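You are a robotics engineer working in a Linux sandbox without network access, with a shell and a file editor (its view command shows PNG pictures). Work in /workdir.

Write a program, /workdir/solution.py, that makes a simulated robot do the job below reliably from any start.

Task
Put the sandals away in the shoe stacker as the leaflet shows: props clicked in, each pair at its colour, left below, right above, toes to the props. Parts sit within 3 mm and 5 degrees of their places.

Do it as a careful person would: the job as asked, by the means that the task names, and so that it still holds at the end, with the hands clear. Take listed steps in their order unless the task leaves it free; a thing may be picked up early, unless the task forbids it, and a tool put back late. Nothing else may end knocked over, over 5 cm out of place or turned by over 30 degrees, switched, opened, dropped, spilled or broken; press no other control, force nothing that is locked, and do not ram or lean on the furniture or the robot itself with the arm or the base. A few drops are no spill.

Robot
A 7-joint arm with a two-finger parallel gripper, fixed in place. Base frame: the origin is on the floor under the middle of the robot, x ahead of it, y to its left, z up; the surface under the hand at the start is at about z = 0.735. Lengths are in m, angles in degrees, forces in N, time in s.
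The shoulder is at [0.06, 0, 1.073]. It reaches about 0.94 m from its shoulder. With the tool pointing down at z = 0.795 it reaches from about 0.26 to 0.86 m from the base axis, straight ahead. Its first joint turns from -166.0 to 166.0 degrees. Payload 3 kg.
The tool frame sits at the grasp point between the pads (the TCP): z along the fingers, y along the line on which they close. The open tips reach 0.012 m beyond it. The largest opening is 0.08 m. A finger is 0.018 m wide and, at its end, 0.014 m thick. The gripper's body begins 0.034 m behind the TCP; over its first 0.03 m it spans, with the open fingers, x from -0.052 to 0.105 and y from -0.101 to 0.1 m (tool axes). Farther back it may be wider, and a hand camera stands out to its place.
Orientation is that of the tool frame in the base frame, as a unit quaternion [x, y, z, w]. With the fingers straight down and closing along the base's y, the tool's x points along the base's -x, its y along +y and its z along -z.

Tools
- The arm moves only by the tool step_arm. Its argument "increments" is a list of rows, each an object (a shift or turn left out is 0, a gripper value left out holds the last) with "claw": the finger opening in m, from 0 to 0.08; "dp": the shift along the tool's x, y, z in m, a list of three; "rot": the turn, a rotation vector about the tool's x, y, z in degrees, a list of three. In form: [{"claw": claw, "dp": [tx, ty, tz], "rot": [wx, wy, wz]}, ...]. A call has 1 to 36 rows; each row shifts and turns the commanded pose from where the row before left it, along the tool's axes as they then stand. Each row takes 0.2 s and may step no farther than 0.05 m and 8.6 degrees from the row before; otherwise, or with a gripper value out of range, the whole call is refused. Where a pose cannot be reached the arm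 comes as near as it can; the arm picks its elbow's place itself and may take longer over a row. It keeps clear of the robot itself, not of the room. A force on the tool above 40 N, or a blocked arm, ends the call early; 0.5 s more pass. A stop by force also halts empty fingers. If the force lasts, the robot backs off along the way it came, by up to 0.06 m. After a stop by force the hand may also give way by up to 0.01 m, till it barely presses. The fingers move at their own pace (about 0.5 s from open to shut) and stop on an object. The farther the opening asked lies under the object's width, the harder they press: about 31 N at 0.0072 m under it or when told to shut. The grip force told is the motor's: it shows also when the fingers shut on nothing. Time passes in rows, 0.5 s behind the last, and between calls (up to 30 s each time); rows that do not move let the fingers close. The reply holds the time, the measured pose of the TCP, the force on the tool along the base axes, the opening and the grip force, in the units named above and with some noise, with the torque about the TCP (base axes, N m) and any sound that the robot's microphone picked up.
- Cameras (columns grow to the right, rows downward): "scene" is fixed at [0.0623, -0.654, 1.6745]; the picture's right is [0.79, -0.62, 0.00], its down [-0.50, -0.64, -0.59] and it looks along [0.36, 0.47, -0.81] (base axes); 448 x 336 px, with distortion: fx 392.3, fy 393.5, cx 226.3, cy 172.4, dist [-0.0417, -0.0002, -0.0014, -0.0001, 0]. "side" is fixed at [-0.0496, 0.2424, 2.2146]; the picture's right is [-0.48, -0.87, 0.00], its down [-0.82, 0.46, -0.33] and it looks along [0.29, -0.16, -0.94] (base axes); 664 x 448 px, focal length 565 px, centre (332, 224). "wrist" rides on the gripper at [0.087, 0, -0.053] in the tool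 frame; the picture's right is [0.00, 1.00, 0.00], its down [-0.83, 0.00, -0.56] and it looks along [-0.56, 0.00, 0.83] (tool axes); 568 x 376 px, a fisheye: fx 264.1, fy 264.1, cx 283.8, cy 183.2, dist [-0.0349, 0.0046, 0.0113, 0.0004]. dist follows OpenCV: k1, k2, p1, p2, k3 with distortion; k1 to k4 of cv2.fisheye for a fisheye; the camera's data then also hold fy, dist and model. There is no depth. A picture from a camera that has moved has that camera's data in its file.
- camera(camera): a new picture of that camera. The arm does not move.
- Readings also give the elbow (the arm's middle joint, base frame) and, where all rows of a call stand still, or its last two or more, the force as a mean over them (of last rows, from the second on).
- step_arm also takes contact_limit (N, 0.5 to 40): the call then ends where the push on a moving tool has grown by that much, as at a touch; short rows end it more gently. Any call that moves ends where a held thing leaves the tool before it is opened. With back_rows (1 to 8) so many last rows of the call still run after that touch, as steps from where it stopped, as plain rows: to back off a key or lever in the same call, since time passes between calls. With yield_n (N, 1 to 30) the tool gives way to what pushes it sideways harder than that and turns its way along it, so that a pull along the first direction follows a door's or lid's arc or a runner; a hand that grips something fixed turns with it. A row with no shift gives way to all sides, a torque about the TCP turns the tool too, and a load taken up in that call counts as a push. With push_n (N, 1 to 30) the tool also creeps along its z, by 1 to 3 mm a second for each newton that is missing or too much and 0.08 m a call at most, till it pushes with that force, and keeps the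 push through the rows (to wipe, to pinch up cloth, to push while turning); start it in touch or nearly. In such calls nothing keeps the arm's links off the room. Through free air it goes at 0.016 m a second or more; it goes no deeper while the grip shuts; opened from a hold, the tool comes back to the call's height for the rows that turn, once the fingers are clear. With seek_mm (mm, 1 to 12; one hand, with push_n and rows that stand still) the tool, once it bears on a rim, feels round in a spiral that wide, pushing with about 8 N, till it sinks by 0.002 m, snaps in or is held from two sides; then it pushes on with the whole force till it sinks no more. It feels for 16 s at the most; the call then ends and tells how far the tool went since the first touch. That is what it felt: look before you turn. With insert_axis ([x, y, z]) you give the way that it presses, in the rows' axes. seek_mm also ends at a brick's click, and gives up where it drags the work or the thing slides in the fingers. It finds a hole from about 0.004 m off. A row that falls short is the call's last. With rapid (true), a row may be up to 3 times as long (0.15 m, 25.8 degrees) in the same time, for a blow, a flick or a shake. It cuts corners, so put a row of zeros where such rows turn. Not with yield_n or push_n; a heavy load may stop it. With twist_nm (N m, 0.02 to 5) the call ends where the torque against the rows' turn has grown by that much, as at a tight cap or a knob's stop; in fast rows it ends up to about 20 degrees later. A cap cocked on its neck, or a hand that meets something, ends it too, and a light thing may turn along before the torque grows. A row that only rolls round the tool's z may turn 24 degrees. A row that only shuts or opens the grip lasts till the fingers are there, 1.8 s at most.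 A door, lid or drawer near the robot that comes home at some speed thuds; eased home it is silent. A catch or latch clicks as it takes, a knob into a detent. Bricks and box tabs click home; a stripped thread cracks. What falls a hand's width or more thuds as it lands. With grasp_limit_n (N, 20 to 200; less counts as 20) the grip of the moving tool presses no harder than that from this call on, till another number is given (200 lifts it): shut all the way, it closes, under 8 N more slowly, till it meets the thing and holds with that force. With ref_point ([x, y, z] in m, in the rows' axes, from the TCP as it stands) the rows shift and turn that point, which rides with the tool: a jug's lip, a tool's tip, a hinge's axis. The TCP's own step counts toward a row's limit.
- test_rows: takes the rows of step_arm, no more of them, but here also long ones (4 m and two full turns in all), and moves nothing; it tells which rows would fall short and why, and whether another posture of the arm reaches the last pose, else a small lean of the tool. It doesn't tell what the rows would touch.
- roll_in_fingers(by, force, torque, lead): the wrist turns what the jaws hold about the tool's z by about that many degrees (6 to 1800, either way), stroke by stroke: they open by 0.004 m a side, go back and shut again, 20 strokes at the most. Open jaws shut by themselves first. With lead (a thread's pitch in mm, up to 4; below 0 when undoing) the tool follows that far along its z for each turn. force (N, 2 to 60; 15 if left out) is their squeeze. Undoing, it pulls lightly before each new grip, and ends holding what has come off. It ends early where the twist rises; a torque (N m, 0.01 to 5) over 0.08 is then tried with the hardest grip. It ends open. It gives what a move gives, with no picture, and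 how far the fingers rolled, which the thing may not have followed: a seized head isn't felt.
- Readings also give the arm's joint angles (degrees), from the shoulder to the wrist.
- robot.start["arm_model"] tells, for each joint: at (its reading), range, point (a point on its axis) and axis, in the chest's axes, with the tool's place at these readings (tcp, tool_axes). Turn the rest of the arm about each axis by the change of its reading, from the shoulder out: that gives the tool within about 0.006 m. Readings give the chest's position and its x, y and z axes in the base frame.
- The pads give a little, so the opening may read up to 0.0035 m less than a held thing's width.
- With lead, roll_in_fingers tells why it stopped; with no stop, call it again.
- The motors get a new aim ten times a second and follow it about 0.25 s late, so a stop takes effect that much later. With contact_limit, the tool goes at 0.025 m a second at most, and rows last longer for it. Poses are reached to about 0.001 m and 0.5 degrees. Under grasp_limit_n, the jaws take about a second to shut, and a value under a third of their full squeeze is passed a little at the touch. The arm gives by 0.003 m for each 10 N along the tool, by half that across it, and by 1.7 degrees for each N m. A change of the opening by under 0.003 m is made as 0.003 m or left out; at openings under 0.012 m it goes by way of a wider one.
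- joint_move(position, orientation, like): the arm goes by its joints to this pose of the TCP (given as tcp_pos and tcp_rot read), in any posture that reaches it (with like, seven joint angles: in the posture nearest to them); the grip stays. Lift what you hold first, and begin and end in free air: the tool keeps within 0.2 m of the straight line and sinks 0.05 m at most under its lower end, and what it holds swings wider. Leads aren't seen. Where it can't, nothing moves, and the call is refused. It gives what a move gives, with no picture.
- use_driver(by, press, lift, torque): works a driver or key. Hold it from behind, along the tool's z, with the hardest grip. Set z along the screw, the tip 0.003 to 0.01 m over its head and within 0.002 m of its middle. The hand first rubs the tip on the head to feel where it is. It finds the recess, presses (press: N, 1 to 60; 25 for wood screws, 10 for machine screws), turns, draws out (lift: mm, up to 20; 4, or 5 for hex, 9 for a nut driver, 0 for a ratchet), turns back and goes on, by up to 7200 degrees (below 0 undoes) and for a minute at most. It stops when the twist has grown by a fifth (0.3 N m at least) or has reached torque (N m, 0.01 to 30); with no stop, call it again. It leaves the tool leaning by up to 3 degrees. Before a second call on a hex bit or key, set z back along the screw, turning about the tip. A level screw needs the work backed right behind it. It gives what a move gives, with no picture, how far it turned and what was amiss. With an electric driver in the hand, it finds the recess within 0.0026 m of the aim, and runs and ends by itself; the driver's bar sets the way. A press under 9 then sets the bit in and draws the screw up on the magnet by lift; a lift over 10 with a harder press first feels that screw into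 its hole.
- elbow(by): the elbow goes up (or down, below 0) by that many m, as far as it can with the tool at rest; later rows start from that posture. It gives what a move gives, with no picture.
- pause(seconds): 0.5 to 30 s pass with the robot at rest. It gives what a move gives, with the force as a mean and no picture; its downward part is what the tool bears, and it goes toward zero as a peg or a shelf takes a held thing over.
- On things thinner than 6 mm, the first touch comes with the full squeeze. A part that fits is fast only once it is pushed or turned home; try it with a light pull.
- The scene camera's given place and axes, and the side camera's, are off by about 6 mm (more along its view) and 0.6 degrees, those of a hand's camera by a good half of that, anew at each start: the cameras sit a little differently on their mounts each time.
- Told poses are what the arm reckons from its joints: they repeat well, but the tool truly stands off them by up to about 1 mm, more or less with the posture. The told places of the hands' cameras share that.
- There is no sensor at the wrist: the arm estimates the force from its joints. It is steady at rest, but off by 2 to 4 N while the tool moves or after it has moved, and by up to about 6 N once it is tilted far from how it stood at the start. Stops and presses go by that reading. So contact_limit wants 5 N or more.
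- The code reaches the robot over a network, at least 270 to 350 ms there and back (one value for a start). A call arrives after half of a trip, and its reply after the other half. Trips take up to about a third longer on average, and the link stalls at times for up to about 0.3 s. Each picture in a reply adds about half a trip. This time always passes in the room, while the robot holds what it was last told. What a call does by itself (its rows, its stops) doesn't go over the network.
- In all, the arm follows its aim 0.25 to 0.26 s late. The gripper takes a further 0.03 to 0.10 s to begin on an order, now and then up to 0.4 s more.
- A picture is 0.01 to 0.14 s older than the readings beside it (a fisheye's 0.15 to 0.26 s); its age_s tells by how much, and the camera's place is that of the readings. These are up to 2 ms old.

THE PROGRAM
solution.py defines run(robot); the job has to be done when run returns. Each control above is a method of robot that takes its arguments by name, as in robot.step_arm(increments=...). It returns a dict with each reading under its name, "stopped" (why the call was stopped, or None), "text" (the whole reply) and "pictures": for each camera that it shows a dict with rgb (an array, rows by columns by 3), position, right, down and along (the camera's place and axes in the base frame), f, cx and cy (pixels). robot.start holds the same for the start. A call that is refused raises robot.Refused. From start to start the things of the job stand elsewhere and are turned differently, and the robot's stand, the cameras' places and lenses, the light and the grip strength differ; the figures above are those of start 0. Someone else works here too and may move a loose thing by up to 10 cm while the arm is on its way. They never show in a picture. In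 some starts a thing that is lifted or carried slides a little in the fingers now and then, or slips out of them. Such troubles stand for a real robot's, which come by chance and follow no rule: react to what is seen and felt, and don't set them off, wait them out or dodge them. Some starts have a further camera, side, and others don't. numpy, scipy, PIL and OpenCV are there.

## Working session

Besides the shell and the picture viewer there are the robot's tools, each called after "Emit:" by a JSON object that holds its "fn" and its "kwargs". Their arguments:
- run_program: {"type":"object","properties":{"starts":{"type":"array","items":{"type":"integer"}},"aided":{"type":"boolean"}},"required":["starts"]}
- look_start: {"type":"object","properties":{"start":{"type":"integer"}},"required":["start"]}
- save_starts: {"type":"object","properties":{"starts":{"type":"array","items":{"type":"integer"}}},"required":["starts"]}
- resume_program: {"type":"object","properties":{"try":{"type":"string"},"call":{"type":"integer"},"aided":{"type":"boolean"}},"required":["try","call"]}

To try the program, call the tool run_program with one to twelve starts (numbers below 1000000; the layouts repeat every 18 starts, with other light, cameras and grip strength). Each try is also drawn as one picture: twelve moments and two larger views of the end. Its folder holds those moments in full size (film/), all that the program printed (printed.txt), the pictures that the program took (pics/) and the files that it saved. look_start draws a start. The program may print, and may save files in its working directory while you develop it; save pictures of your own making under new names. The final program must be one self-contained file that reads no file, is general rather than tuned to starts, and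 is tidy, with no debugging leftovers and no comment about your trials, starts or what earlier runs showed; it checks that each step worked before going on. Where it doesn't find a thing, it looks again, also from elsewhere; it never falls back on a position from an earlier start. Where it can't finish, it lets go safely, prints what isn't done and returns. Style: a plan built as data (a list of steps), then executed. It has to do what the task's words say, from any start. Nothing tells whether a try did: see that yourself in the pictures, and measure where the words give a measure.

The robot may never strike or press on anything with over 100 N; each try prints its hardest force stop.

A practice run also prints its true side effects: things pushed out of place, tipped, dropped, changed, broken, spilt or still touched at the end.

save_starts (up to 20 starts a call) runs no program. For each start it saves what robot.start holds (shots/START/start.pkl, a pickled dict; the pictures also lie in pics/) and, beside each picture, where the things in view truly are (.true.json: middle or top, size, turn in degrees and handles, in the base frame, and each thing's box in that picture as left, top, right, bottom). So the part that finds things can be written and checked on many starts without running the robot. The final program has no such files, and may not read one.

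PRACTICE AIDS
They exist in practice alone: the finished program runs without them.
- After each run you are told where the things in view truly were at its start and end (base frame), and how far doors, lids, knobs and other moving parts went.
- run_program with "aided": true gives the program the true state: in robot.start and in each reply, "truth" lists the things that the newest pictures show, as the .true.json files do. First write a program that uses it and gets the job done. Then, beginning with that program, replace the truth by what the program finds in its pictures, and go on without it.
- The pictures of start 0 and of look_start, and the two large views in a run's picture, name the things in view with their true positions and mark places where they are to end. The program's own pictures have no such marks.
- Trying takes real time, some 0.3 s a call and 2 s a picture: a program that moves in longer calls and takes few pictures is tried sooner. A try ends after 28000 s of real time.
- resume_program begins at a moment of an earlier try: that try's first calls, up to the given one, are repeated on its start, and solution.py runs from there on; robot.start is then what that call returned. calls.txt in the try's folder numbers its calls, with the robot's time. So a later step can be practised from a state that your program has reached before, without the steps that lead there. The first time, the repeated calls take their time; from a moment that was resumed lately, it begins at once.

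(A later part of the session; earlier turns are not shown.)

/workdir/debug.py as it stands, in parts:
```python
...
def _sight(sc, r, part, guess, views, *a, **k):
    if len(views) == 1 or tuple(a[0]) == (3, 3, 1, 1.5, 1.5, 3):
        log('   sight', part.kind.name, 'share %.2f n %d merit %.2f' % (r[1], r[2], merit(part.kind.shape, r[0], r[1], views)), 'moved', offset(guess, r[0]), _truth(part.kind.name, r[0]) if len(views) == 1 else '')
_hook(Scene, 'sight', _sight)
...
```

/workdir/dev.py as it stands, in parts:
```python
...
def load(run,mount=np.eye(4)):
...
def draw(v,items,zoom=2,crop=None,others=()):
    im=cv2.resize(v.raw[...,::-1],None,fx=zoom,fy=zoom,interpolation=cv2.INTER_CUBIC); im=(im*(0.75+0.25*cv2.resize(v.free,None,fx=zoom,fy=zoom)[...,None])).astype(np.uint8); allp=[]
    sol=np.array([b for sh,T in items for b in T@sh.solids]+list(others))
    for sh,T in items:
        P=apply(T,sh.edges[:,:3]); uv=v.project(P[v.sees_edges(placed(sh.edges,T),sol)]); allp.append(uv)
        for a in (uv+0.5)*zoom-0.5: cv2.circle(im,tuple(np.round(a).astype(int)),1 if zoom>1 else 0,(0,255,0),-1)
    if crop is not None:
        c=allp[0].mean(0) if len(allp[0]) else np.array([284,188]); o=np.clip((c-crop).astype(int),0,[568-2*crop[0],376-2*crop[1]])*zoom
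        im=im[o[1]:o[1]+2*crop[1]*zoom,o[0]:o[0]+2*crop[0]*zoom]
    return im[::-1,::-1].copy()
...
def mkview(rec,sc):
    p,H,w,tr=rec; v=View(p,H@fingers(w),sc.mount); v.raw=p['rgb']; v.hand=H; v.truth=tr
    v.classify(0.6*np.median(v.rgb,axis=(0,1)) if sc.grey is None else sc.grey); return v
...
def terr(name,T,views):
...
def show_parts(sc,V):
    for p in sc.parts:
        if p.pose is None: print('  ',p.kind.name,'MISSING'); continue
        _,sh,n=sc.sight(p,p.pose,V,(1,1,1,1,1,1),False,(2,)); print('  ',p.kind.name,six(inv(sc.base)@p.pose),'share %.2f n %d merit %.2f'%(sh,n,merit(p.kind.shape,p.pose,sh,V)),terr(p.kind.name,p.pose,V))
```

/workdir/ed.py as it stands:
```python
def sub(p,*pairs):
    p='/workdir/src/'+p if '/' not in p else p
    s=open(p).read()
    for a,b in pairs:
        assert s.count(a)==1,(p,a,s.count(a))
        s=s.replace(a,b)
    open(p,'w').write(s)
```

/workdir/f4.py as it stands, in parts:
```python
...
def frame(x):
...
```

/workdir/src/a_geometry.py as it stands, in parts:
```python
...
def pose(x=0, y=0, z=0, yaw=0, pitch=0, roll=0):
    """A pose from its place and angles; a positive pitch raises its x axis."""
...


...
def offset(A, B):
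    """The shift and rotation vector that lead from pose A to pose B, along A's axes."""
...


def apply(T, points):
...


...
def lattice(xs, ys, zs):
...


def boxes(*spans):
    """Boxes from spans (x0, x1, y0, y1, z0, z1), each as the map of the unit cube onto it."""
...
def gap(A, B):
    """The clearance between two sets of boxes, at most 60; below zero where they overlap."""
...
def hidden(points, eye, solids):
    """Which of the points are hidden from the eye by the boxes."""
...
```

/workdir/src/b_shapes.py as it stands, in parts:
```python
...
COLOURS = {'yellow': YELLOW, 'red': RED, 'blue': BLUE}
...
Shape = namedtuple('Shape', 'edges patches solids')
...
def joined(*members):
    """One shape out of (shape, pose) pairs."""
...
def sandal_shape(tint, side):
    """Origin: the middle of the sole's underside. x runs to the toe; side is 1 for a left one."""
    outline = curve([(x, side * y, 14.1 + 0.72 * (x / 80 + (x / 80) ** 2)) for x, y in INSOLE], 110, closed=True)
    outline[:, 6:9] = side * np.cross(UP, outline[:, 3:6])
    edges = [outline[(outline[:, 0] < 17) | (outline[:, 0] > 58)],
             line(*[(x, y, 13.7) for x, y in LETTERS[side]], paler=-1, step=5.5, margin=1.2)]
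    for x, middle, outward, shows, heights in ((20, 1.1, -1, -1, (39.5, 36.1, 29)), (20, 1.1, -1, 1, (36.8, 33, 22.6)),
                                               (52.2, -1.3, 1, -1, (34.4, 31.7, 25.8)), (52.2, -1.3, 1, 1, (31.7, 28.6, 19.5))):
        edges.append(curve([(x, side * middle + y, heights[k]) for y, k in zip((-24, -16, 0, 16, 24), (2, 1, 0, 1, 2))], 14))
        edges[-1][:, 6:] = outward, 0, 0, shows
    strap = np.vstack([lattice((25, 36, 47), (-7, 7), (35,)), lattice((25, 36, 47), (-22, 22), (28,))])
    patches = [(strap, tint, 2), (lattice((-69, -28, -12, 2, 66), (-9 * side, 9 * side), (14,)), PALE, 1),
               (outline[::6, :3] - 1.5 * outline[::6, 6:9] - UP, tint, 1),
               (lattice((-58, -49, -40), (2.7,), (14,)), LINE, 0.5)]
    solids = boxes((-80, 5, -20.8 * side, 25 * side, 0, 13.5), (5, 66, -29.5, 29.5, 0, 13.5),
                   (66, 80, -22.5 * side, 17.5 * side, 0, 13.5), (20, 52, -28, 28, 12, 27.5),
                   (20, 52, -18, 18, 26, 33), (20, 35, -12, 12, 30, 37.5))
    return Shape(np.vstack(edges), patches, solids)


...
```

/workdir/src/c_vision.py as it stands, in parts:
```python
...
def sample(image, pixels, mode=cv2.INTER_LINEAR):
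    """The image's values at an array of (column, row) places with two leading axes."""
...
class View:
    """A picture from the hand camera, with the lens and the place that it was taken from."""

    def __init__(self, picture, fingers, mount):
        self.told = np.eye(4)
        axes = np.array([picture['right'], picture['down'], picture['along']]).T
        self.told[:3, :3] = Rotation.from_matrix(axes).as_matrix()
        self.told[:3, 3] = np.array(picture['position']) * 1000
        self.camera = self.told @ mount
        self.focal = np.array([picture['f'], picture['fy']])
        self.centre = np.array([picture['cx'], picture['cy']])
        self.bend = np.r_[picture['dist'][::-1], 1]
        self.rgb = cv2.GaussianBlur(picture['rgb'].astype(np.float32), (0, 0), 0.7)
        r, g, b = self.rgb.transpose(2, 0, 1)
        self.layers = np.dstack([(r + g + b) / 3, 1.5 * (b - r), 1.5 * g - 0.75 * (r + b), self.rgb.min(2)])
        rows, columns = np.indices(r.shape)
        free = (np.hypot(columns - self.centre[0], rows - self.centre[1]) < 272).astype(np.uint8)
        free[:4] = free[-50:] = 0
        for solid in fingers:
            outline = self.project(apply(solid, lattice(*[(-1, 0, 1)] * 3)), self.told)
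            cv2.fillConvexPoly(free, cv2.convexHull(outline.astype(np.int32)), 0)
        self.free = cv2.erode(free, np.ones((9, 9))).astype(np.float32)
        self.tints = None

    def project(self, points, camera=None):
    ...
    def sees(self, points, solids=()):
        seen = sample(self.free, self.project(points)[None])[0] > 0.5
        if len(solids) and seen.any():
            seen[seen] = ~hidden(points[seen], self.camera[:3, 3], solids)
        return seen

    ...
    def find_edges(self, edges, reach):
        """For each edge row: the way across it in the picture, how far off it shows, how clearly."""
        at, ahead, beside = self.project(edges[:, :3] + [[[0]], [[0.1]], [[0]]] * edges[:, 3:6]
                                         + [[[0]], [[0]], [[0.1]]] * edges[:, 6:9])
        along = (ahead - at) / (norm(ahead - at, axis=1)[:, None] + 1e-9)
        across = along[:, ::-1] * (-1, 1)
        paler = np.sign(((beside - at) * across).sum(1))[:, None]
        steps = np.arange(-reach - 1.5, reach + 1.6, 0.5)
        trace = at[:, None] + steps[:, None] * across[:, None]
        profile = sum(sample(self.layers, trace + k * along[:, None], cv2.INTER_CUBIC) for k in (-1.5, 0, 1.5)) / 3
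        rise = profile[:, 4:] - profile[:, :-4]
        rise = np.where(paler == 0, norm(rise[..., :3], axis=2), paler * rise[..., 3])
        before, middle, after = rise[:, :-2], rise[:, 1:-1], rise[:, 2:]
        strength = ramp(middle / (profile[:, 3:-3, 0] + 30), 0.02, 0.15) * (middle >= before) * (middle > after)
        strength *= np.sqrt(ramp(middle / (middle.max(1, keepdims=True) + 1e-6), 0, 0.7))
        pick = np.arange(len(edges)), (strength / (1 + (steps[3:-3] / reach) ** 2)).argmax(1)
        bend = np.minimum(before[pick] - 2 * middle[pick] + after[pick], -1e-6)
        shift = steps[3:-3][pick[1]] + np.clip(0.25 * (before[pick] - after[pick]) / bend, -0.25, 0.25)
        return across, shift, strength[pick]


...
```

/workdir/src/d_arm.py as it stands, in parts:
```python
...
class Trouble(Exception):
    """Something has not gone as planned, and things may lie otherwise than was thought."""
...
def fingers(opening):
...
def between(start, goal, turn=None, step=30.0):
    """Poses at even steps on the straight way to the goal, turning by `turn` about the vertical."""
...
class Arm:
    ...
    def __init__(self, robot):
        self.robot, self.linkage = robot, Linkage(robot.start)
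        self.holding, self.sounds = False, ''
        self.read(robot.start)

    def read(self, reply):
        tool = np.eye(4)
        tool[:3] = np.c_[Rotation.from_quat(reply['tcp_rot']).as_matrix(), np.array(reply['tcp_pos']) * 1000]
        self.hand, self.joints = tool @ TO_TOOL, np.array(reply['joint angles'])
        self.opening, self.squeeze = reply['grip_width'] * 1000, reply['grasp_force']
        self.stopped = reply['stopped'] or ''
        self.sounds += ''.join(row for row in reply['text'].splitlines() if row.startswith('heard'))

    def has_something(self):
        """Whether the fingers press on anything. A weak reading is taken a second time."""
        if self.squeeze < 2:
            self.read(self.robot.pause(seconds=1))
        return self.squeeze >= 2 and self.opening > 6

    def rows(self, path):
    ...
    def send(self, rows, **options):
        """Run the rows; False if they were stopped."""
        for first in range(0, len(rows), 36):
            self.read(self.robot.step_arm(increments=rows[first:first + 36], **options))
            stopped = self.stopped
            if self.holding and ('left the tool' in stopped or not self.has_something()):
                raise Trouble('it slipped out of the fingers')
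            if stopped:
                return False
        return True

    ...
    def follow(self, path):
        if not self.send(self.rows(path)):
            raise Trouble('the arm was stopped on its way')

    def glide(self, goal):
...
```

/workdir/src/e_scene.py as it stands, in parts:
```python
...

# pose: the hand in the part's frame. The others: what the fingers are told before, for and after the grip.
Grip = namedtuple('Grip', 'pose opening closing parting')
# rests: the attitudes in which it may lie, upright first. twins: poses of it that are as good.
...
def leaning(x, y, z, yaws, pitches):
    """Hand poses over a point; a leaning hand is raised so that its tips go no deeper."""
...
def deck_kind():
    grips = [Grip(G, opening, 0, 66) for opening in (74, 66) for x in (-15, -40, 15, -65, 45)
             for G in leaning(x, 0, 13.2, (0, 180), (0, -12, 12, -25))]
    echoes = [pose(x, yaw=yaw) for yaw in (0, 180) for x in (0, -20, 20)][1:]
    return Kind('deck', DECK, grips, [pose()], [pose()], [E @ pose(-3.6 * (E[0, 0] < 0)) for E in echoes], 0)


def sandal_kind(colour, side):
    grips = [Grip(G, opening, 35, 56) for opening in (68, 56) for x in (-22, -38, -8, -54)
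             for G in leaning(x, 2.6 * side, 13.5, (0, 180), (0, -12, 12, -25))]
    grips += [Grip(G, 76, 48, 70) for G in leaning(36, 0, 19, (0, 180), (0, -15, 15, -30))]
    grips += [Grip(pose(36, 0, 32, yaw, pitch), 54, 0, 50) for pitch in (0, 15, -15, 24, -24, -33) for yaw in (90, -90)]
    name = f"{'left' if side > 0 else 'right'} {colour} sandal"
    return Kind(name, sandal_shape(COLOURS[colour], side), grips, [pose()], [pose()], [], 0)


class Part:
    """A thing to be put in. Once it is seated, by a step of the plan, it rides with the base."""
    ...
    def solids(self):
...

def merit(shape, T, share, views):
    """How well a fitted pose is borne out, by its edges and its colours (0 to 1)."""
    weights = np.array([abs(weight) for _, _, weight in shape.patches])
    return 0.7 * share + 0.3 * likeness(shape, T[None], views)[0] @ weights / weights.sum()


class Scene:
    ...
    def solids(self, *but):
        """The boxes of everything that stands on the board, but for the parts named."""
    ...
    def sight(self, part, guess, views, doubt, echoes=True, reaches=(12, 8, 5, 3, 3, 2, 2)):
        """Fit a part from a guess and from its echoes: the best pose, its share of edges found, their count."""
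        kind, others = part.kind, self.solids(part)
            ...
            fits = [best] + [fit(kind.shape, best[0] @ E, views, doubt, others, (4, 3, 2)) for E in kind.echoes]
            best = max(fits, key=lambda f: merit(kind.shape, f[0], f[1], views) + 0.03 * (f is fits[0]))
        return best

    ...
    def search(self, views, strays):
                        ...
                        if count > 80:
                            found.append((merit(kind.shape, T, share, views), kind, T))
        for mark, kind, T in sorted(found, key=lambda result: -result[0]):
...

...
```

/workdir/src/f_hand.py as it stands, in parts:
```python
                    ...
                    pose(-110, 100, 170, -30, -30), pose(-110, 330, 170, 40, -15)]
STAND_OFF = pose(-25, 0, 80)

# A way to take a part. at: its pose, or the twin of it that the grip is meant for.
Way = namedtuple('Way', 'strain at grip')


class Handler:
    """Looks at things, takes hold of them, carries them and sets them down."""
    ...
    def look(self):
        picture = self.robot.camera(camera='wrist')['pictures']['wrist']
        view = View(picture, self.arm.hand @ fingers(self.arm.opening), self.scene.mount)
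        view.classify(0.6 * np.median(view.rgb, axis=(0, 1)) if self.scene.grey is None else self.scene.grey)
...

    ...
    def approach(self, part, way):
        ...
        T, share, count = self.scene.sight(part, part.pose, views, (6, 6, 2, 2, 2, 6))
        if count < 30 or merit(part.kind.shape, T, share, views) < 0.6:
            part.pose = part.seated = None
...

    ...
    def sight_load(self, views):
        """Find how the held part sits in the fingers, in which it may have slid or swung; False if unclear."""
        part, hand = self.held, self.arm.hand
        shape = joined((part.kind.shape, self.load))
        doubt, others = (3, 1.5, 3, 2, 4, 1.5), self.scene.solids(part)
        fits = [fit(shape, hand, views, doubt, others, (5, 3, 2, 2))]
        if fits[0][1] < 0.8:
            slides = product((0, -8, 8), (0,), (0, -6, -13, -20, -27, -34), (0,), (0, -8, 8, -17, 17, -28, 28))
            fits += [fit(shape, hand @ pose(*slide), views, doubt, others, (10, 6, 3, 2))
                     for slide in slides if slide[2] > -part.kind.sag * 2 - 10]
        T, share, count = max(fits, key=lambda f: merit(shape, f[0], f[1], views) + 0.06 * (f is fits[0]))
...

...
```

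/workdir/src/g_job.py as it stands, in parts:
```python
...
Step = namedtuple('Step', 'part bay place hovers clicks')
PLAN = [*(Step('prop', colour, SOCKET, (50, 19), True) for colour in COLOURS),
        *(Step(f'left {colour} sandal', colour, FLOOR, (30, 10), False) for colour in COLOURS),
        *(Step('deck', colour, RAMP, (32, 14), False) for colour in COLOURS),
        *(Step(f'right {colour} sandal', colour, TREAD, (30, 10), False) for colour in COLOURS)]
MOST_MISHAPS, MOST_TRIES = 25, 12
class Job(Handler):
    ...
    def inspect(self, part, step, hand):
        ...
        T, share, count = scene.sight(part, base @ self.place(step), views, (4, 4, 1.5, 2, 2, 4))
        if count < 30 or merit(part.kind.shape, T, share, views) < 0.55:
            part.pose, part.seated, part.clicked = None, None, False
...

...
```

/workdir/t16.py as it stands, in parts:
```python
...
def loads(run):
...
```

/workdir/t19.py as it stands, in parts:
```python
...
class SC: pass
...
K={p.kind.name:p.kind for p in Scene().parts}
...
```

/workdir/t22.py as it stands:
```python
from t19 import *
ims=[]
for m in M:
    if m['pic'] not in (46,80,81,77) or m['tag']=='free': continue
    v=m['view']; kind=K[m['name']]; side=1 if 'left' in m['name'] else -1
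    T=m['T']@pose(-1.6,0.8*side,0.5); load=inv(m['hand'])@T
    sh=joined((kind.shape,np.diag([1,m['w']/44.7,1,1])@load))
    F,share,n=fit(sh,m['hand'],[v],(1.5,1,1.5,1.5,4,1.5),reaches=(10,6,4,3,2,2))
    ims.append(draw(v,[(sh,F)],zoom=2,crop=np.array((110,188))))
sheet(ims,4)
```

View /workdir/v/a.png

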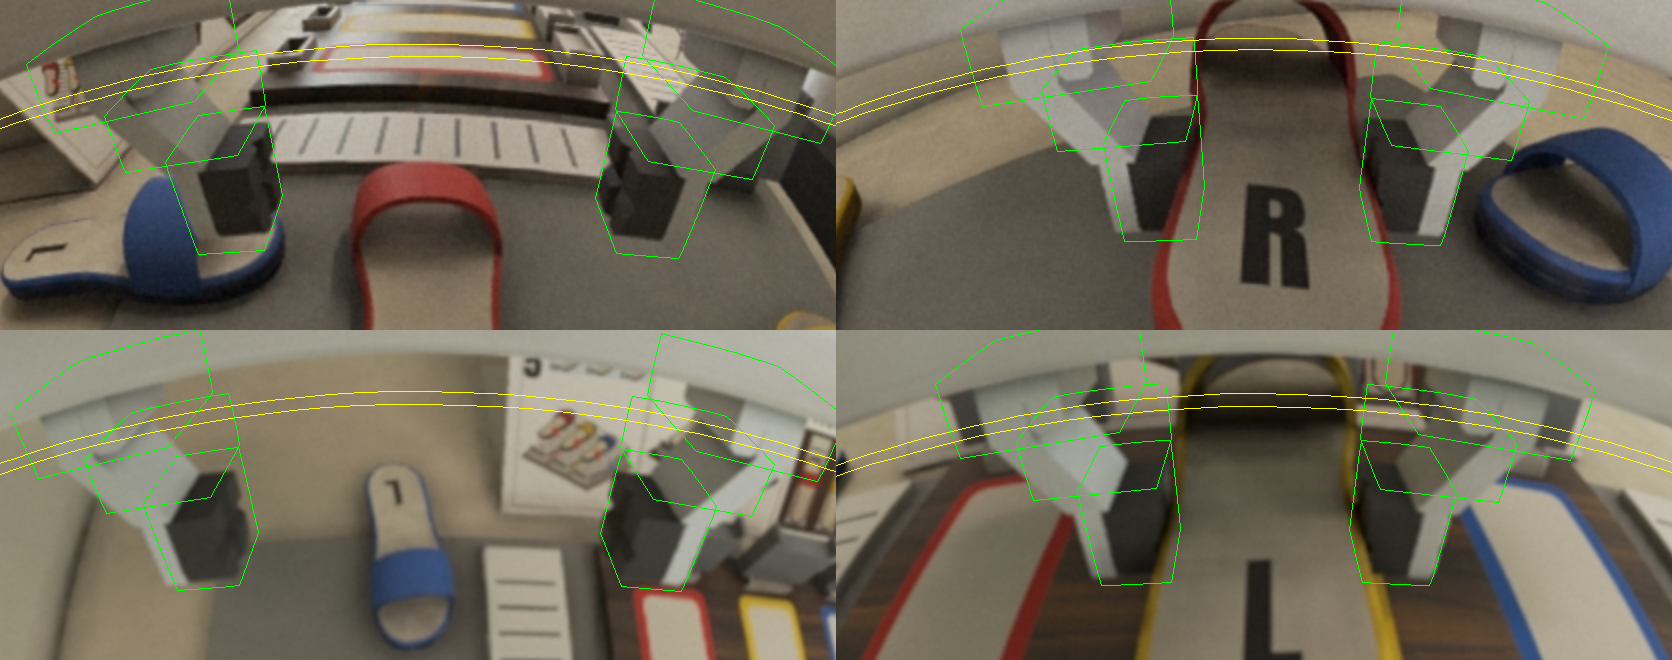

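```bash
cd /workdir; python3 - <<'E'
from ed import sub
sub('c_vision.py',
("def __init__(self, picture, fingers, mount):","def __init__(self, picture, hand, fingers, mount):"),
("""        free = (np.hypot(columns - self.centre[0], rows - self.centre[1]) < 272).astype(np.uint8)
        free[:4] = free[-50:] = 0
        for solid in fingers:
            outline = self.project(apply(solid, lattice(*[(-1, 0, 1)] * 3)), self.told)
            cv2.fillConvexPoly(free, cv2.convexHull(outline.astype(np.int32)), 0)
        self.free = cv2.erode(free, np.ones((9, 9))).astype(np.float32)
        self.tints = None
""","""        palm = self.project(apply(hand, lattice((-23,), range(-150, 151, 10), (34,))))
        self.field = np.float32((np.hypot(columns - self.centre[0], rows - self.centre[1]) < 268) & (rows > 7)
                                & (rows < np.minimum(np.interp(columns, *palm.T), len(r) - 8)))
        self.fingers, self.tints = hand @ fingers, None
        self.free = self.field * (rows < len(r) - 40)
        for solid in self.fingers:
            outline = cv2.convexHull(self.project(apply(solid, lattice(*[(-1.1, 0, 1.1)] * 3))).astype(np.int32))
            cv2.fillConvexPoly(self.free, outline, 0)
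"""),
("""        seen = sample(self.free, self.project(points)[None])[0] > 0.5
        if len(solids) and seen.any():
            seen[seen] = ~hidden(points[seen], self.camera[:3, 3], solids)
""","""        seen = sample(self.field, self.project(points)[None])[0] > 0.5
        seen[seen] = ~hidden(points[seen], self.camera[:3, 3], np.array([*self.fingers, *solids]))
"""))
sub('f_hand.py',("View(picture, self.arm.hand @ fingers(self.arm.opening), self.scene.mount)","View(picture, self.arm.hand, fingers(self.arm.opening), self.scene.mount)"))
sub('b_shapes.py',("""    solids = boxes((-80, 5, -20.8 * side, 25 * side, 0, 13.5), (5, 66, -29.5, 29.5, 0, 13.5),
                   (66, 80, -22.5 * side, 17.5 * side, 0, 13.5), (20, 52, -28, 28, 12, 27.5),
                   (20, 52, -18, 18, 26, 33), (20, 35, -12, 12, 30, 37.5))
    return Shape(np.vstack(edges), patches, solids)""","""    sole = boxes((-80, 5, -20.8 * side, 25 * side, 0, 13.5), (5, 66, -29.5, 29.5, 0, 13.5),
                 (66, 80, -22.5 * side, 17.5 * side, 0, 13.5))
    arch = [pose(36, y, z, pitch=pitch, roll=-roll) @ boxes((-16, 16, -half, half, -3.5, 0))[0]
            for y, z, pitch, roll, half in ((0, 36.6, -9, 0, 10), (15, 34, -7, 25, 9), (-15, 34, -7, -25, 9),
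                                            (26, 22.5, 0, 68, 10), (-26, 22.5, 0, -68, 10))]
    return Shape(np.vstack(edges), patches, np.array([*sole, *arch]))"""))
E
sed -i 's/v=View(p,H@fingers(w),sc.mount)/v=View(p,H,fingers(w),sc.mount)/; s/0.75+0.25\*cv2.resize(v.free/0.75+0.25*cv2.resize(v.field/' dev.py
python3 t22.py; python3 t21.py | cut -c1-150
```

```text
21 held0 right w 36.7 s 0.82 (0.82-0.82) share 0.64 n 95 [-0.2 -1.3 -0.3  0.1 -0.3 -0.5] err [-1.7  0.5  0.5] yaw -0.0 tilt 2.1/0
22 held right w 36.0 s 0.82 (0.78-0.86) share 0.24 n 97 [ 1.  -0.9  2.5 -0.  -2.6 -0.6] err [-4.1 -0.2  9. ] yaw -1.3 tilt 3.5/19
25 held0 right w 34.2 s 0.76 (0.74-0.76) share 0.98 n 94 [ 1.7  0.8 -2.3  0.1 -0.1  0.3] err [-0.   2.1  0.2] yaw 0.2 tilt 1.9/1
26 held right w 33.0 s 0.76 (0.74-0.76) share 0.97 n 94 [ 1.4  1.  -2.   0.4 -0.1  0.6] err [0.1 1.7 0. ] yaw 0.3 tilt 2.2/1
34 held0 left  w 37.2 s 0.82 (0.80-0.82) share 0.93 n 89 [ 1.3 -0.5 -0.6 -0.7  0.2 -0.9] err [ 0.6 -2.4  0.3] yaw -1.4 tilt 0.9/0
35 held left  w 36.5 s 0.82 (0.80-0.82) share 0.93 n 94 [ 0.8 -0.9 -0.4 -0.9  0.7 -0.7] err [ 0.9 -2.3  0.7] yaw -1.1 tilt 1.0/0
38 held0 left  w 35.8 s 0.74 (0.74-0.74) share 0.74 n 93 [-0.8  1.  -0.3  0.1  0.3 -0.9] err [-0.1 -2.6  0.1] yaw -0.4 tilt 0.3/0
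39 held left  w 36.3 s 0.80 (0.78-0.80) share 0.71 n 94 [-0.8  1.   0.2  0.2  0.5 -0.9] err [-0.4 -2.8  0.3] yaw -0.9 tilt 0.3/0
42 held0 left  w 34.3 s 0.76 (0.74-0.76) share 0.94 n 86 [ 1.  -0.9 -0.7 -0.3 -0.2 -1. ] err [ 0.9 -2.1  0.5] yaw -0.8 tilt 1.1/0
43 held left  w 33.2 s 0.76 (0.74-0.76) share 0.93 n 94 [ 0.8 -1.2 -1.1 -0.5  0.5 -1.2] err [ 0.6 -1.9  0.1] yaw -0.8 tilt 0.7/0
46 held0 left  w 34.4 s 0.76 (0.74-0.76) share 0.70 n 94 [-1.1  0.6  0.1 -0.2  0.3 -0.5] err [-0.1 -1.6  0.5] yaw 0.2 tilt 0.5/0
47 held left  w 33.7 s 0.76 (0.74-0.76) share 0.64 n 97 [ 0.2  0.6 -0.5 -0.1 -0.5 -1. ] err [-1.2 -2.1 -0.2] yaw -0.9 tilt 0.7/1
50 held0 left  w 30.0 s 0.70 (0.68-0.70) share 0.90 n 89 [ 2.  -1.5 -1.  -0.7 -0.7 -2.1] err [ 2.  -1.8  0.2] yaw -1.9 tilt 1.6/0
51 held left  w 30.0 s 0.70 (0.68-0.70) share 0.87 n 89 [ 1.8 -2.5 -1.  -0.7 -0.3 -2. ] err [ 1.8 -1.8 -0.2] yaw -2.1 tilt 1.2/0
54 held0 left  w 29.5 s 0.68 (0.66-0.68) share 0.72 n 94 [ 0.2  1.4  0.2 -0.   0.2 -0.5] err [-0.8 -1.9  0.4] yaw -0.5 tilt 0.3/0
55 held left  w 29.1 s 0.70 (0.68-0.70) share 0.69 n 99 [-0.3  1.5 -0.2  0.5 -1.2  0.4] err [-4.9 -1.5  0. ] yaw 0.3 tilt 1.5/3
63 held0 right w 36.0 s 0.78 (0.76-0.78) share 0.99 n 87 [ 0.6 -0.9 -0.6  1.   0.8  1.7] err [ 1.2 -0.8  0.2] yaw 1.0 tilt 0.7/0
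72 held0 right w 36.5 s 0.80 (0.80-0.80) share 0.83 n 92 [-0.8 -0.5  0.5  0.1  0.   1.8] err [-2.1  0.2  0.5] yaw 0.6 tilt 0.7/0
73 held right w 36.4 s 0.82 (0.80-0.82) share 0.72 n 95 [ 0.  -0.4  0.  -0.2  0.1  1.8] err [-2.9 -0.2 -0.2] yaw 1.0 tilt 0.8/0
76 held0 right w 33.2 s 0.76 (0.74-0.76) share 0.91 n 89 [ 1.1  0.5 -0.4  1.4  0.5  1.4] err [0.4 0.1 0.3] yaw 1.1 tilt 1.2/1
77 held right w 33.0 s 0.72 (0.72-0.72) share 0.79 n 84 [ 0.6  1.6  1.3  1.   3.4 -0.4] err [-1.7  0.8  1.1] yaw 0.0 tilt 2.5/5
80 held0 right w 34.2 s 0.76 (0.74-0.76) share 0.82 n 95 [-0.5 -0.2 -0.2  0.4 -0.2  0.5] err [-1.3 -0.4  0.1] yaw -0.1 tilt 1.3/0
81 held right w 33.6 s 0.76 (0.74-0.76) share 0.71 n 95 [ 0.5 -0.3 -0.6 -0.1 -0.   0.7] err [-2.1  0.2 -0.1] yaw 0.0 tilt 0.6/0
84 held0 right w 29.8 s 0.68 (0.66-0.68) share 0.94 n 90 [ 0.7  1.7 -0.2  1.   0.1  0.9] err [-0.1  0.8  0.7] yaw 1.3 tilt 0.8/0
85 held right w 29.7 s 0.68 (0.66-0.68) share 0.91 n 92 [ 0.2  1.8 -0.4  1.1  0.6  1.4] err [-0.5  0.9 -0.1] yaw 1.5 tilt 0.5/0
88 held0 right w 30.1 s 0.68 (0.68-0.68) share 0.82 n 95 [-1.2  0.3  0.2  0.6  0.1  2.5] err [-2.5  0.1  0.4] yaw 0.8 tilt 1.2/1
89 held right w 30.2 s 0.66 (0.64-0.68) share 0.50 n 95 [-1.   0.8  1.4  0.1 -0.9  2.1] err [-2.4 -0.   1. ] yaw 0.7 tilt 1.0/1
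```

View /workdir/v/a.png

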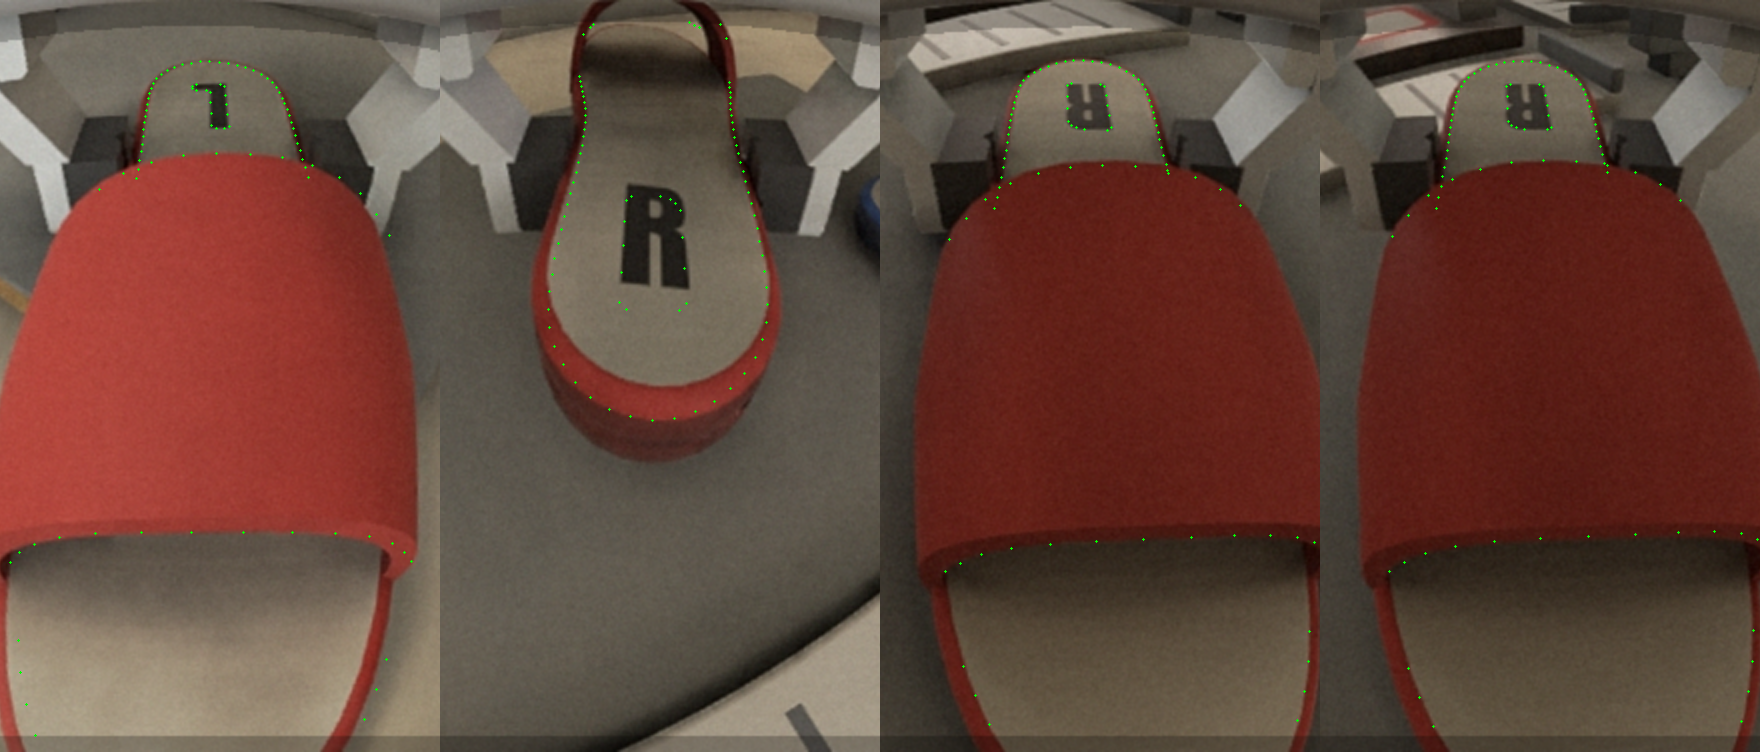

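```bash
cd /workdir; python3 - <<'E'
from ed import sub
sub('c_vision.py',
("""        \"\"\"For each edge row: the way across it in the picture, how far off it shows, how clearly.\"\"\"""",
"""        \"\"\"For each edge row: the way across it in the picture, how far off it shows, how clearly.

        Distances are in pixels or, very close to the camera, in larger grains.
        \"\"\""""),
("""        trace = at[:, None] + steps[:, None] * across[:, None]
""","""        grain = np.maximum(1, 100 / norm(edges[:, :3] - self.camera[:3, 3], axis=1))[:, None]
        trace = at[:, None] + steps[:, None] * (grain * across)[:, None]
"""),
("return across, shift, strength[pick]","return across / grain, shift, strength[pick]"))
sub('e_scene.py',
("""# pose: the hand in the part's frame. The others: what the fingers are told before, for and after the grip.
Grip = namedtuple('Grip', 'pose opening closing parting')""","""# pose: the hand in the part's frame. opening, closing, parting: what the fingers are told before, for and
# after the grip. foam: the width of what they squash, if anything.
Grip = namedtuple('Grip', 'pose opening closing parting foam', defaults=[0])"""),
("""    grips = [Grip(G, opening, 35, 56) for opening in (68, 56) for x in (-22, -38, -8, -54)
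             for G in leaning(x, 2.6 * side, 13.5, (0, 180), (0, -12, 12, -25))]
    grips += [Grip(G, 76, 48, 70) for G in""","""    grips = [Grip(G, opening, 31, 56, 44.8) for opening in (68, 56) for x in (-21, -37, -8, -53)
             for G in leaning(x, 2.2 * side, 13.5, (0, 180), (0, -12, 12, -25))]
    grips += [Grip(G, 76, 44, 70, 57.5) for G in"""))
sub('f_hand.py',
("""        shape = joined((part.kind.shape, self.load))
        doubt, others = (3, 1.5, 3, 2, 4, 1.5), self.scene.solids(part)
        fits = [fit(shape, hand, views, doubt, others, (5, 3, 2, 2))]
        if fits[0][1] < 0.8:
            slides = product((0, -8, 8), (0,), (0, -6, -13, -20, -27, -34), (0,), (0, -8, 8, -17, 17, -28, 28))
            fits += [fit(shape, hand @ pose(*slide), views, doubt, others, (10, 6, 3, 2))
""","""        squash = self.arm.opening / self.grip.foam if self.grip.foam else 1
        shape = joined((part.kind.shape, np.diag([1, squash, 1, 1]) @ self.load))
        doubt, others = (3, 1.5, 3, 1.5, 4, 2), self.scene.solids(part)
        fits = [fit(shape, hand, views, doubt, others, (8, 5, 3, 2, 2))]
        if fits[0][1] < 0.8:
            slides = product((0, -6, 6), (0,), (0, -6, -13, -20, -27, -34), (0,), (0, -6, 6, -13, 13, -21, 21, -30, 30, -40, 40))
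            fits += [fit(shape, hand @ pose(*slide), views, doubt, others, (12, 8, 5, 3, 2, 2))
"""))
E
cat > t24.py <<'E'
from t19 import *
import t16
class Fake(Handler):
    def __init__(s,hand,w,kind,load,grip,others):
        s.arm=SC(); s.arm.hand=hand; s.arm.opening=w; s.held=Part(kind); s.load=load; s.grip=grip; s.scene=SC(); s.scene.solids=lambda *a:others
_fit=fit; H=[]
def fit(*a,**k):
    r=_fit(*a,**k); H.append(r); return r
Handler.sight_load.__globals__['fit']=fit
def one(tag,hand,w,kind,load,others,v):
    sand='sandal' in kind.name
    if sand: load=load@pose(-1.6,0.8*(1 if 'left' in kind.name else -1),0.5)
    h=Fake(hand,w,kind,load,kind.grips[0],others); H.clear(); t=time.time(); ok=h.sight_load([v])
    print(tag,kind.name[:6],ok,'fits',len(H),'first %.2f best %.2f n %d'%(H[0][1],max(x[1] for x in H),H[0][2]),offset(inv(load),inv(h.load)).round(1),terr(kind.name,hand@h.load,[v]),'%.1fs'%(time.time()-t))
for m in M:
    if m['tag']=='held': one(m['pic'],m['hand'],m['w'],K[m['name']],inv(m['hand'])@m['T'],(),m['view'])
for run in ('010_start0','010_start1','010_start8'):
    prev=None
    for it in t16.loads(run):
        first=prev is None or it['pic']!=prev+1; prev=it['pic']
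        if first: one(run[-1]+':%d'%it['pic'],it['hand'],it['w'],it['kind'],it['load'],it['others'],it['view'])
E
python3 t24.py | sed 's/  */ /g'
```

```text
22 right True fits 67 first 0.27 best 0.95 n 94 [ 0.9 1. -0.3 -0.4 19.4 -0.4] err [-1.6 0.6 0.2] yaw -0.3 tilt 19.5/19 0.8s
26 right True fits 1 first 0.99 best 0.99 n 95 [-0.3 -1.2 0.7 0.3 -0.4 -0.7] err [-1. 2. 1.1] yaw 0.4 tilt 1.5/1 0.0s
35 left r True fits 1 first 0.95 best 0.95 n 93 [-0.6 0.8 0.1 0.9 -0.8 0.6] err [ 0.7 -2.3 0.9] yaw -1.1 tilt 0.9/0 0.0s
39 left r True fits 67 first 0.77 best 0.77 n 94 [ 0.3 -1. 0.4 -0.1 -0.2 1. ] err [-0.9 -2.9 -0.4] yaw -1.0 tilt 0.2/0 0.8s
43 left r True fits 1 first 0.94 best 0.94 n 96 [ 0. 1.1 0.1 0.5 -0.8 1.1] err [-0.2 -1.8 1. ] yaw -0.7 tilt 0.5/0 0.0s
47 left r True fits 1 first 0.80 best 0.80 n 95 [ 0.5 -0.9 0.2 0.2 0.5 1.6] err [-0.5 -2.5 0.1] yaw -1.4 tilt 0.7/1 0.0s
51 left r True fits 1 first 0.92 best 0.92 n 96 [ 0. 2.3 -0.5 0.6 -1.1 1.8] err [ 0.1 -1.6 0.8] yaw -1.9 tilt 0.8/0 0.0s
55 left r True fits 67 first 0.60 best 0.82 n 96 [ 5.5 -1.8 -1.6 0.1 2.2 -0.2] err [ 0.4 -1.9 1.3] yaw 0.1 tilt 2.3/3 0.8s
73 right True fits 1 first 0.83 best 0.83 n 95 [ 0.7 0.5 -0.3 -0. -0. -1.9] err [-2.2 -0.1 0.1] yaw 1.1 tilt 1.0/0 0.0s
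77 right True fits 1 first 0.85 best 0.85 n 89 [-2.6 -1.6 -0.9 -1.2 -1.5 0.1] err [0.2 0.9 1.4] yaw 0.3 tilt 1.2/5 0.0s
81 right True fits 67 first 0.79 best 0.80 n 95 [ 0.1 0.3 0.3 0.1 0. -0.7] err [-1.5 0.2 0.3] yaw 0.0 tilt 0.6/0 0.8s
85 right True fits 1 first 0.93 best 0.93 n 90 [ 0.5 -1.9 -0.6 -0.5 -0.6 -1.3] err [-1.3 1. 0.9] yaw 1.4 tilt 0.3/0 0.0s
89 right True fits 67 first 0.60 best 0.70 n 95 [ 1.4 -0.6 -0.6 -0.1 -0.6 -2.7] err [-2.1 0.5 0.7] yaw 1.2 tilt 0.8/1 0.9s
0:16 prop True fits 1 first 0.87 best 0.87 n 167 [-0.2 0.3 -0.3 0.3 -0.1 -0.3] err [ 0.9 -1.1 0. ] yaw 0.0 tilt 0.2/0 0.0s
0:20 prop True fits 1 first 0.87 best 0.87 n 171 [-2.3 0.6 0.2 -0. -0.7 -0.4] err [ 1.4 -0.3 -0.5] yaw -0.3 tilt 0.6/0 0.0s
0:24 prop True fits 1 first 0.87 best 0.87 n 159 [-0.3 0.8 -1.2 0.1 0.1 -0.7] err [ 1.7 -0.8 0.2] yaw 0.3 tilt 0.4/1 0.0s
0:28 left y True fits 1 first 0.93 best 0.93 n 96 [ 0.8 -0.3 -0.2 -0.1 -1.1 0.9] err [ 0.6 -0.9 0.8] yaw 0.3 tilt 1.1/1 0.0s
0:33 left y True fits 1 first 0.93 best 0.93 n 84 [-1. 0.8 0.4 0.4 -0.2 0.5] err [ 2.7 -0.8 0.2] yaw -0.2 tilt 0.5/1 0.0s
0:43 left y True fits 1 first 0.93 best 0.93 n 84 [-1.4 0.6 0.8 -0. 1.2 0.8] err [1.6 0. 0.3] yaw -0.0 tilt 1.3/2 0.0s
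0:48 left y True fits 1 first 0.95 best 0.95 n 83 [-1.4 1.3 1.4 0.1 2.7 0.4] err [ 2.2 -0.5 0.5] yaw -0.3 tilt 2.8/2 0.0s
0:58 left r True fits 1 first 0.94 best 0.94 n 95 [-3.6 0.6 1.1 -2.1 -3.1 -0.1] err [ 0.8 -0.5 0.1] yaw -0.7 tilt 3.6/5 0.0s
0:66 left r True fits 1 first 0.98 best 0.98 n 88 [-1.1 1.1 1.8 0.7 -0.6 0.6] err [ 1.8 -0.9 -0.3] yaw -0.6 tilt 0.9/1 0.0s
0:71 left r True fits 1 first 0.97 best 0.97 n 86 [-1. 0.3 1.6 0.4 0.7 0.6] err [ 2.1 -1. 0.4] yaw -0.1 tilt 0.8/0 0.0s
0:76 left r True fits 1 first 0.96 best 0.96 n 85 [-1.3 0.6 1.7 0.6 0.3 0.5] err [ 2.4 -1. -0.3] yaw -0.7 tilt 0.7/0 0.0s
0:81 left r True fits 1 first 1.00 best 1.00 n 84 [-1.1 1. 1.4 0.5 0.2 1.2] err [ 2.2 -0.4 -0.2] yaw -0.6 tilt 0.8/1 0.0s
0:86 left r True fits 1 first 1.00 best 1.00 n 82 [-2.7 1.2 3.3 0. 5.9 -0.6] err [ 1.5 -0.4 -0.9] yaw -0.7 tilt 5.9/6 0.0s
0:95 left r True fits 1 first 0.98 best 0.98 n 84 [-0.9 0.5 0.5 0.4 -0.3 0.7] err [ 1.5 -0.3 0. ] yaw -1.0 tilt 0.5/1 0.0s
0:100 left r True fits 1 first 1.00 best 1.00 n 82 [-0.8 1.5 1.2 0. 2.8 0.2] err [ 1.1 -0.6 -0.1] yaw -0.3 tilt 2.9/3 0.0s
1:9 prop True fits 1 first 0.84 best 0.84 n 171 [ 2.2 -0.4 0.4 0.1 0.4 -0.5] err [-1. 0.8 -0.3] yaw 0.3 tilt 0.2/0 0.0s
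1:13 prop True fits 199 first 0.79 best 0.79 n 166 [ 2.1 -0.4 -0.2 -0.3 0.1 -0.5] err [-0.8 -0.1 -0.1] yaw 0.4 tilt 0.3/0 4.6s
1:17 prop True fits 1 first 0.84 best 0.84 n 166 [ 1.9 -1.3 -0.1 0.4 0.1 -0.4] err [-0.9 -0.1 -0. ] yaw 0.6 tilt 0.6/1 0.0s
1:29 left y True fits 1 first 0.93 best 0.93 n 96 [ 0.6 0.2 0.2 0.4 -0.2 -0.6] err [-0.9 0.1 0.4] yaw 0.5 tilt 0.4/2 0.0s
1:40 left y True fits 1 first 0.88 best 0.88 n 90 [ 1. -0.5 1. 1. -0.6 1.6] err [-0.9 -0.3 -0. ] yaw -1.0 tilt 1.3/3 0.0s
1:50 left y True fits 1 first 0.95 best 0.95 n 84 [-1.3 -1.3 0.8 0.2 -0.3 2.4] err [-0.2 0.5 0.1] yaw -1.1 tilt 0.6/1 0.0s
1:57 left y True fits 1 first 0.97 best 0.97 n 84 [-1.6 -0.8 0.8 -0. -0.2 2.1] err [-0.2 0.7 0.1] yaw -0.7 tilt 0.3/1 0.0s
1:64 left y True fits 1 first 0.94 best 0.94 n 84 [-0.8 -0.8 0.9 0.4 -0.4 2.3] err [-0.4 0.3 -0.1] yaw -0.9 tilt 0.6/1 0.0s
1:69 left y True fits 1 first 0.99 best 0.99 n 82 [-1.2 -0.7 2.8 -0.2 8.2 0.3] err [-0.7 0.9 -1. ] yaw 0.1 tilt 8.3/10 0.0s
8:9 prop True fits 1 first 0.89 best 0.89 n 166 [-0.2 0.1 -0.9 -0. -0.6 -0.2] err [ 0.2 1. -0.1] yaw 0.4 tilt 0.4/0 0.0s
8:14 prop True fits 1 first 0.87 best 0.87 n 156 [-0.4 -1.3 0.5 -0.3 0.2 -0.5] err [ 0.4 1.3 -0.5] yaw 0.5 tilt 0.4/0 0.0s
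8:18 prop True fits 1 first 0.88 best 0.88 n 159 [-1.4 -0.9 -1. 0.2 0. -0.2] err [ 1.2 0.7 -0.3] yaw 0.2 tilt 0.2/0 0.0s
8:23 left y False fits 67 first 0.09 best 0.61 n 94 [-0. -0. 0. -0. 0. -0.] err [-4.2 2.3 8.9] yaw 1.2 tilt 1.4/40 1.0s
8:31 left y False fits 67 first 0.13 best 1.00 n 85 [-0. -0. 0. -0. -0. 0.] err [-0.6 0.3 4.3] yaw 0.4 tilt 0.1/22 1.0s
8:40 left y True fits 1 first 0.90 best 0.90 n 92 [-0.6 -0.6 0.7 0.3 -1. 0.7] err [ 2.2 0.8 -1. ] yaw -0.4 tilt 0.7/1 0.0s
8:45 left y True fits 1 first 0.92 best 0.92 n 86 [-1.6 -0.8 1.2 0.4 0.1 1.5] err [ 1.6 0.8 -0.5] yaw -0.6 tilt 0.5/1 0.0s
8:55 left y True fits 1 first 0.95 best 0.95 n 99 [-2.9 -0.4 0.2 -2.2 -2.7 -0.1] err [1.2 1.5 0.6] yaw -0.8 tilt 3.4/5 0.0s
8:65 left y True fits 1 first 0.95 best 0.95 n 91 [-1.2 -0.8 1. -0.2 -0.3 1.3] err [ 1.3 1.9 -0.8] yaw -0.3 tilt 0.2/2 0.0s
8:70 left y True fits 1 first 0.92 best 0.92 n 85 [-1.1 -0. 0.7 0.3 0.7 0.9] err [ 1. 1.4 -0.4] yaw -0.9 tilt 0.9/1 0.0s
8:75 left y True fits 1 first 0.93 best 0.93 n 90 [-1.7 0.2 0.9 0.5 0.3 1.1] err [ 2.1 -0.7 0.2] yaw -1.2 tilt 0.6/1 0.0s
```

```bash
cd /workdir; python3 - <<'E'
from ed import sub
sub('f_hand.py',
("""            slides = product((0, -6, 6), (0,), (0, -6, -13, -20, -27, -34), (0,), (0, -6, 6, -13, 13, -21, 21, -30, 30, -40, 40))
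            fits += [fit(shape, hand @ pose(*slide), views, doubt, others, (12, 8, 5, 3, 2, 2))
                     for slide in slides if slide[2] > -part.kind.sag * 2 - 10]
        T, share, count = max(fits, key=lambda f: merit(shape, f[0], f[1], views) + 0.06 * (f is fits[0]))
        if share < 0.5 or count < 20:
""","""            fits += [fit(shape, hand @ slide, views, doubt, others, (12, 8, 5, 3, 2, 2))
                     for slide in SLIDES if gap(slide @ shape.solids, PINCH) < 0]
        T, share, count = max(fits, key=lambda f: merit(shape, *f, views) + 0.06 * (f is fits[0]))
        if share < 0.45 or count < 30:
"""),
("if fits[0][1] < 0.8:","if fits[0][1] < 0.75:"),
("STAND_OFF = pose(-25, 0, 80)\n","""STAND_OFF = pose(-25, 0, 80)
# How a part may have slid and swung in the fingers, and the space between their pads.
SLIDES = [pose(x, 0, z, pitch=pitch) for x, z, pitch in
          product((0, -6, 6), range(0, -36, -7), (0, -6, 6, -13, 13, -21, 21, -30, 30, -40, 40))]
PINCH = boxes((-9, 9, -40, 40, -10, 10))
"""),
("if count < 30 or merit(part.kind.shape, T, share, views) < 0.6:","if merit(part.kind.shape, T, share, count, views) < 0.6:"))
sub('g_job.py',("if count < 30 or merit(part.kind.shape, T, share, views) < 0.55:","if merit(part.kind.shape, T, share, count, views) < 0.55:"),
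("(30, 10), False) for colour in COLOURS),\n        *(Step('deck'","(45, 10), False) for colour in COLOURS),\n        *(Step('deck'"),
("RAMP, (32, 14)","RAMP, (45, 14)"),("TREAD, (30, 10)","TREAD, (45, 10)"))
sub('e_scene.py',
("def merit(shape, T, share, views):","def merit(shape, T, share, count, views):"),
("return 0.7 * share + 0.3","return 0.7 * share * min(1, count / 45) + 0.3"),
("merit(kind.shape, f[0], f[1], views) + 0.03","merit(kind.shape, *f, views) + 0.03"),
("merit(kind.shape, T, share, views), kind, T)","merit(kind.shape, T, share, count, views), kind, T)"),
("for E in echoes], 0)","for E in echoes], 30)"),("[pose()], [pose()], [], 0)","[pose()], [pose()], [], 30)"))
sub('d_arm.py',
("""        self.stopped = reply['stopped'] or ''\n""",""),
("self.holding, self.sounds = False, ''","self.holding, self.sounds, self.stopped = False, '', ''"),
("""    def has_something(self):
        \"\"\"Whether the fingers press on anything. A weak reading is taken a second time.\"\"\"
        if self.squeeze < 2:
""","""    def has_something(self):
        \"\"\"Whether the fingers press on anything. A doubtful reading is taken a second time.\"\"\"
        if self.squeeze < 2 or 'left the tool' in self.stopped:
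"""),
("""            self.read(self.robot.step_arm(increments=rows[first:first + 36], **options))
            stopped = self.stopped
            if self.holding and ('left the tool' in stopped or not self.has_something()):
                raise Trouble('it slipped out of the fingers')
            if stopped:
""","""            reply = self.robot.step_arm(increments=rows[first:first + 36], **options)
            self.read(reply)
            self.stopped = reply['stopped'] or ''
            if self.holding and not self.has_something():
                raise Trouble('it slipped out of the fingers')
            if self.stopped:
"""),
("""        if not self.send(self.rows(path)):
            raise Trouble('the arm was stopped on its way')
""","""        \"\"\"Go along the path; a stop for a part that turns out to be still held does not end it.\"\"\"
        for _ in range(4):
            if self.send(self.rows(path)):
                return
            if 'left the tool' not in self.stopped:
                break
            nearest = np.argmin([norm(offset(self.hand, T)) for T in path])
            path = between(self.hand, path[nearest]) + path[nearest + 1:]
        raise Trouble('the arm was stopped on its way')
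"""))
E
sed -i 's/merit(part.kind.shape, r\[0\], r\[1\], views)/merit(part.kind.shape, *r, views)/' debug.py; sed -i 's/merit(p.kind.shape,p.pose,sh,V)/merit(p.kind.shape,p.pose,sh,n,V)/' dev.py
python3 t24.py | sed 's/  */ /g' | grep -v "fits 1 "; ./build.sh
```

```text
22 right True fits 79 first 0.27 best 0.95 n 94 [ 0.9 1. -0.3 -0.4 19.4 -0.4] err [-1.6 0.6 0.2] yaw -0.3 tilt 19.5/19 1.0s
55 left r True fits 79 first 0.60 best 0.82 n 96 [ 5.5 -1.8 -1.6 0.1 2.2 -0.2] err [ 0.4 -1.9 1.3] yaw 0.1 tilt 2.3/3 1.0s
89 right True fits 80 first 0.60 best 0.70 n 95 [ 1.3 -0.6 -0.5 -0.1 -0.6 -2.7] err [-2.2 0.5 0.6] yaw 1.2 tilt 0.8/1 1.0s
8:23 left y False fits 79 first 0.09 best 0.61 n 94 [-0. -0. 0. -0. 0. -0.] err [-4.2 2.3 8.9] yaw 1.2 tilt 1.4/40 1.3s
8:31 left y True fits 79 first 0.13 best 0.81 n 85 [ -0.5 -1.3 -3.1 1.3 -21.7 0.5] err [ 1.7 1.5 -1. ] yaw 0.0 tilt 21.8/22 1.3s
1438 solution.py
```

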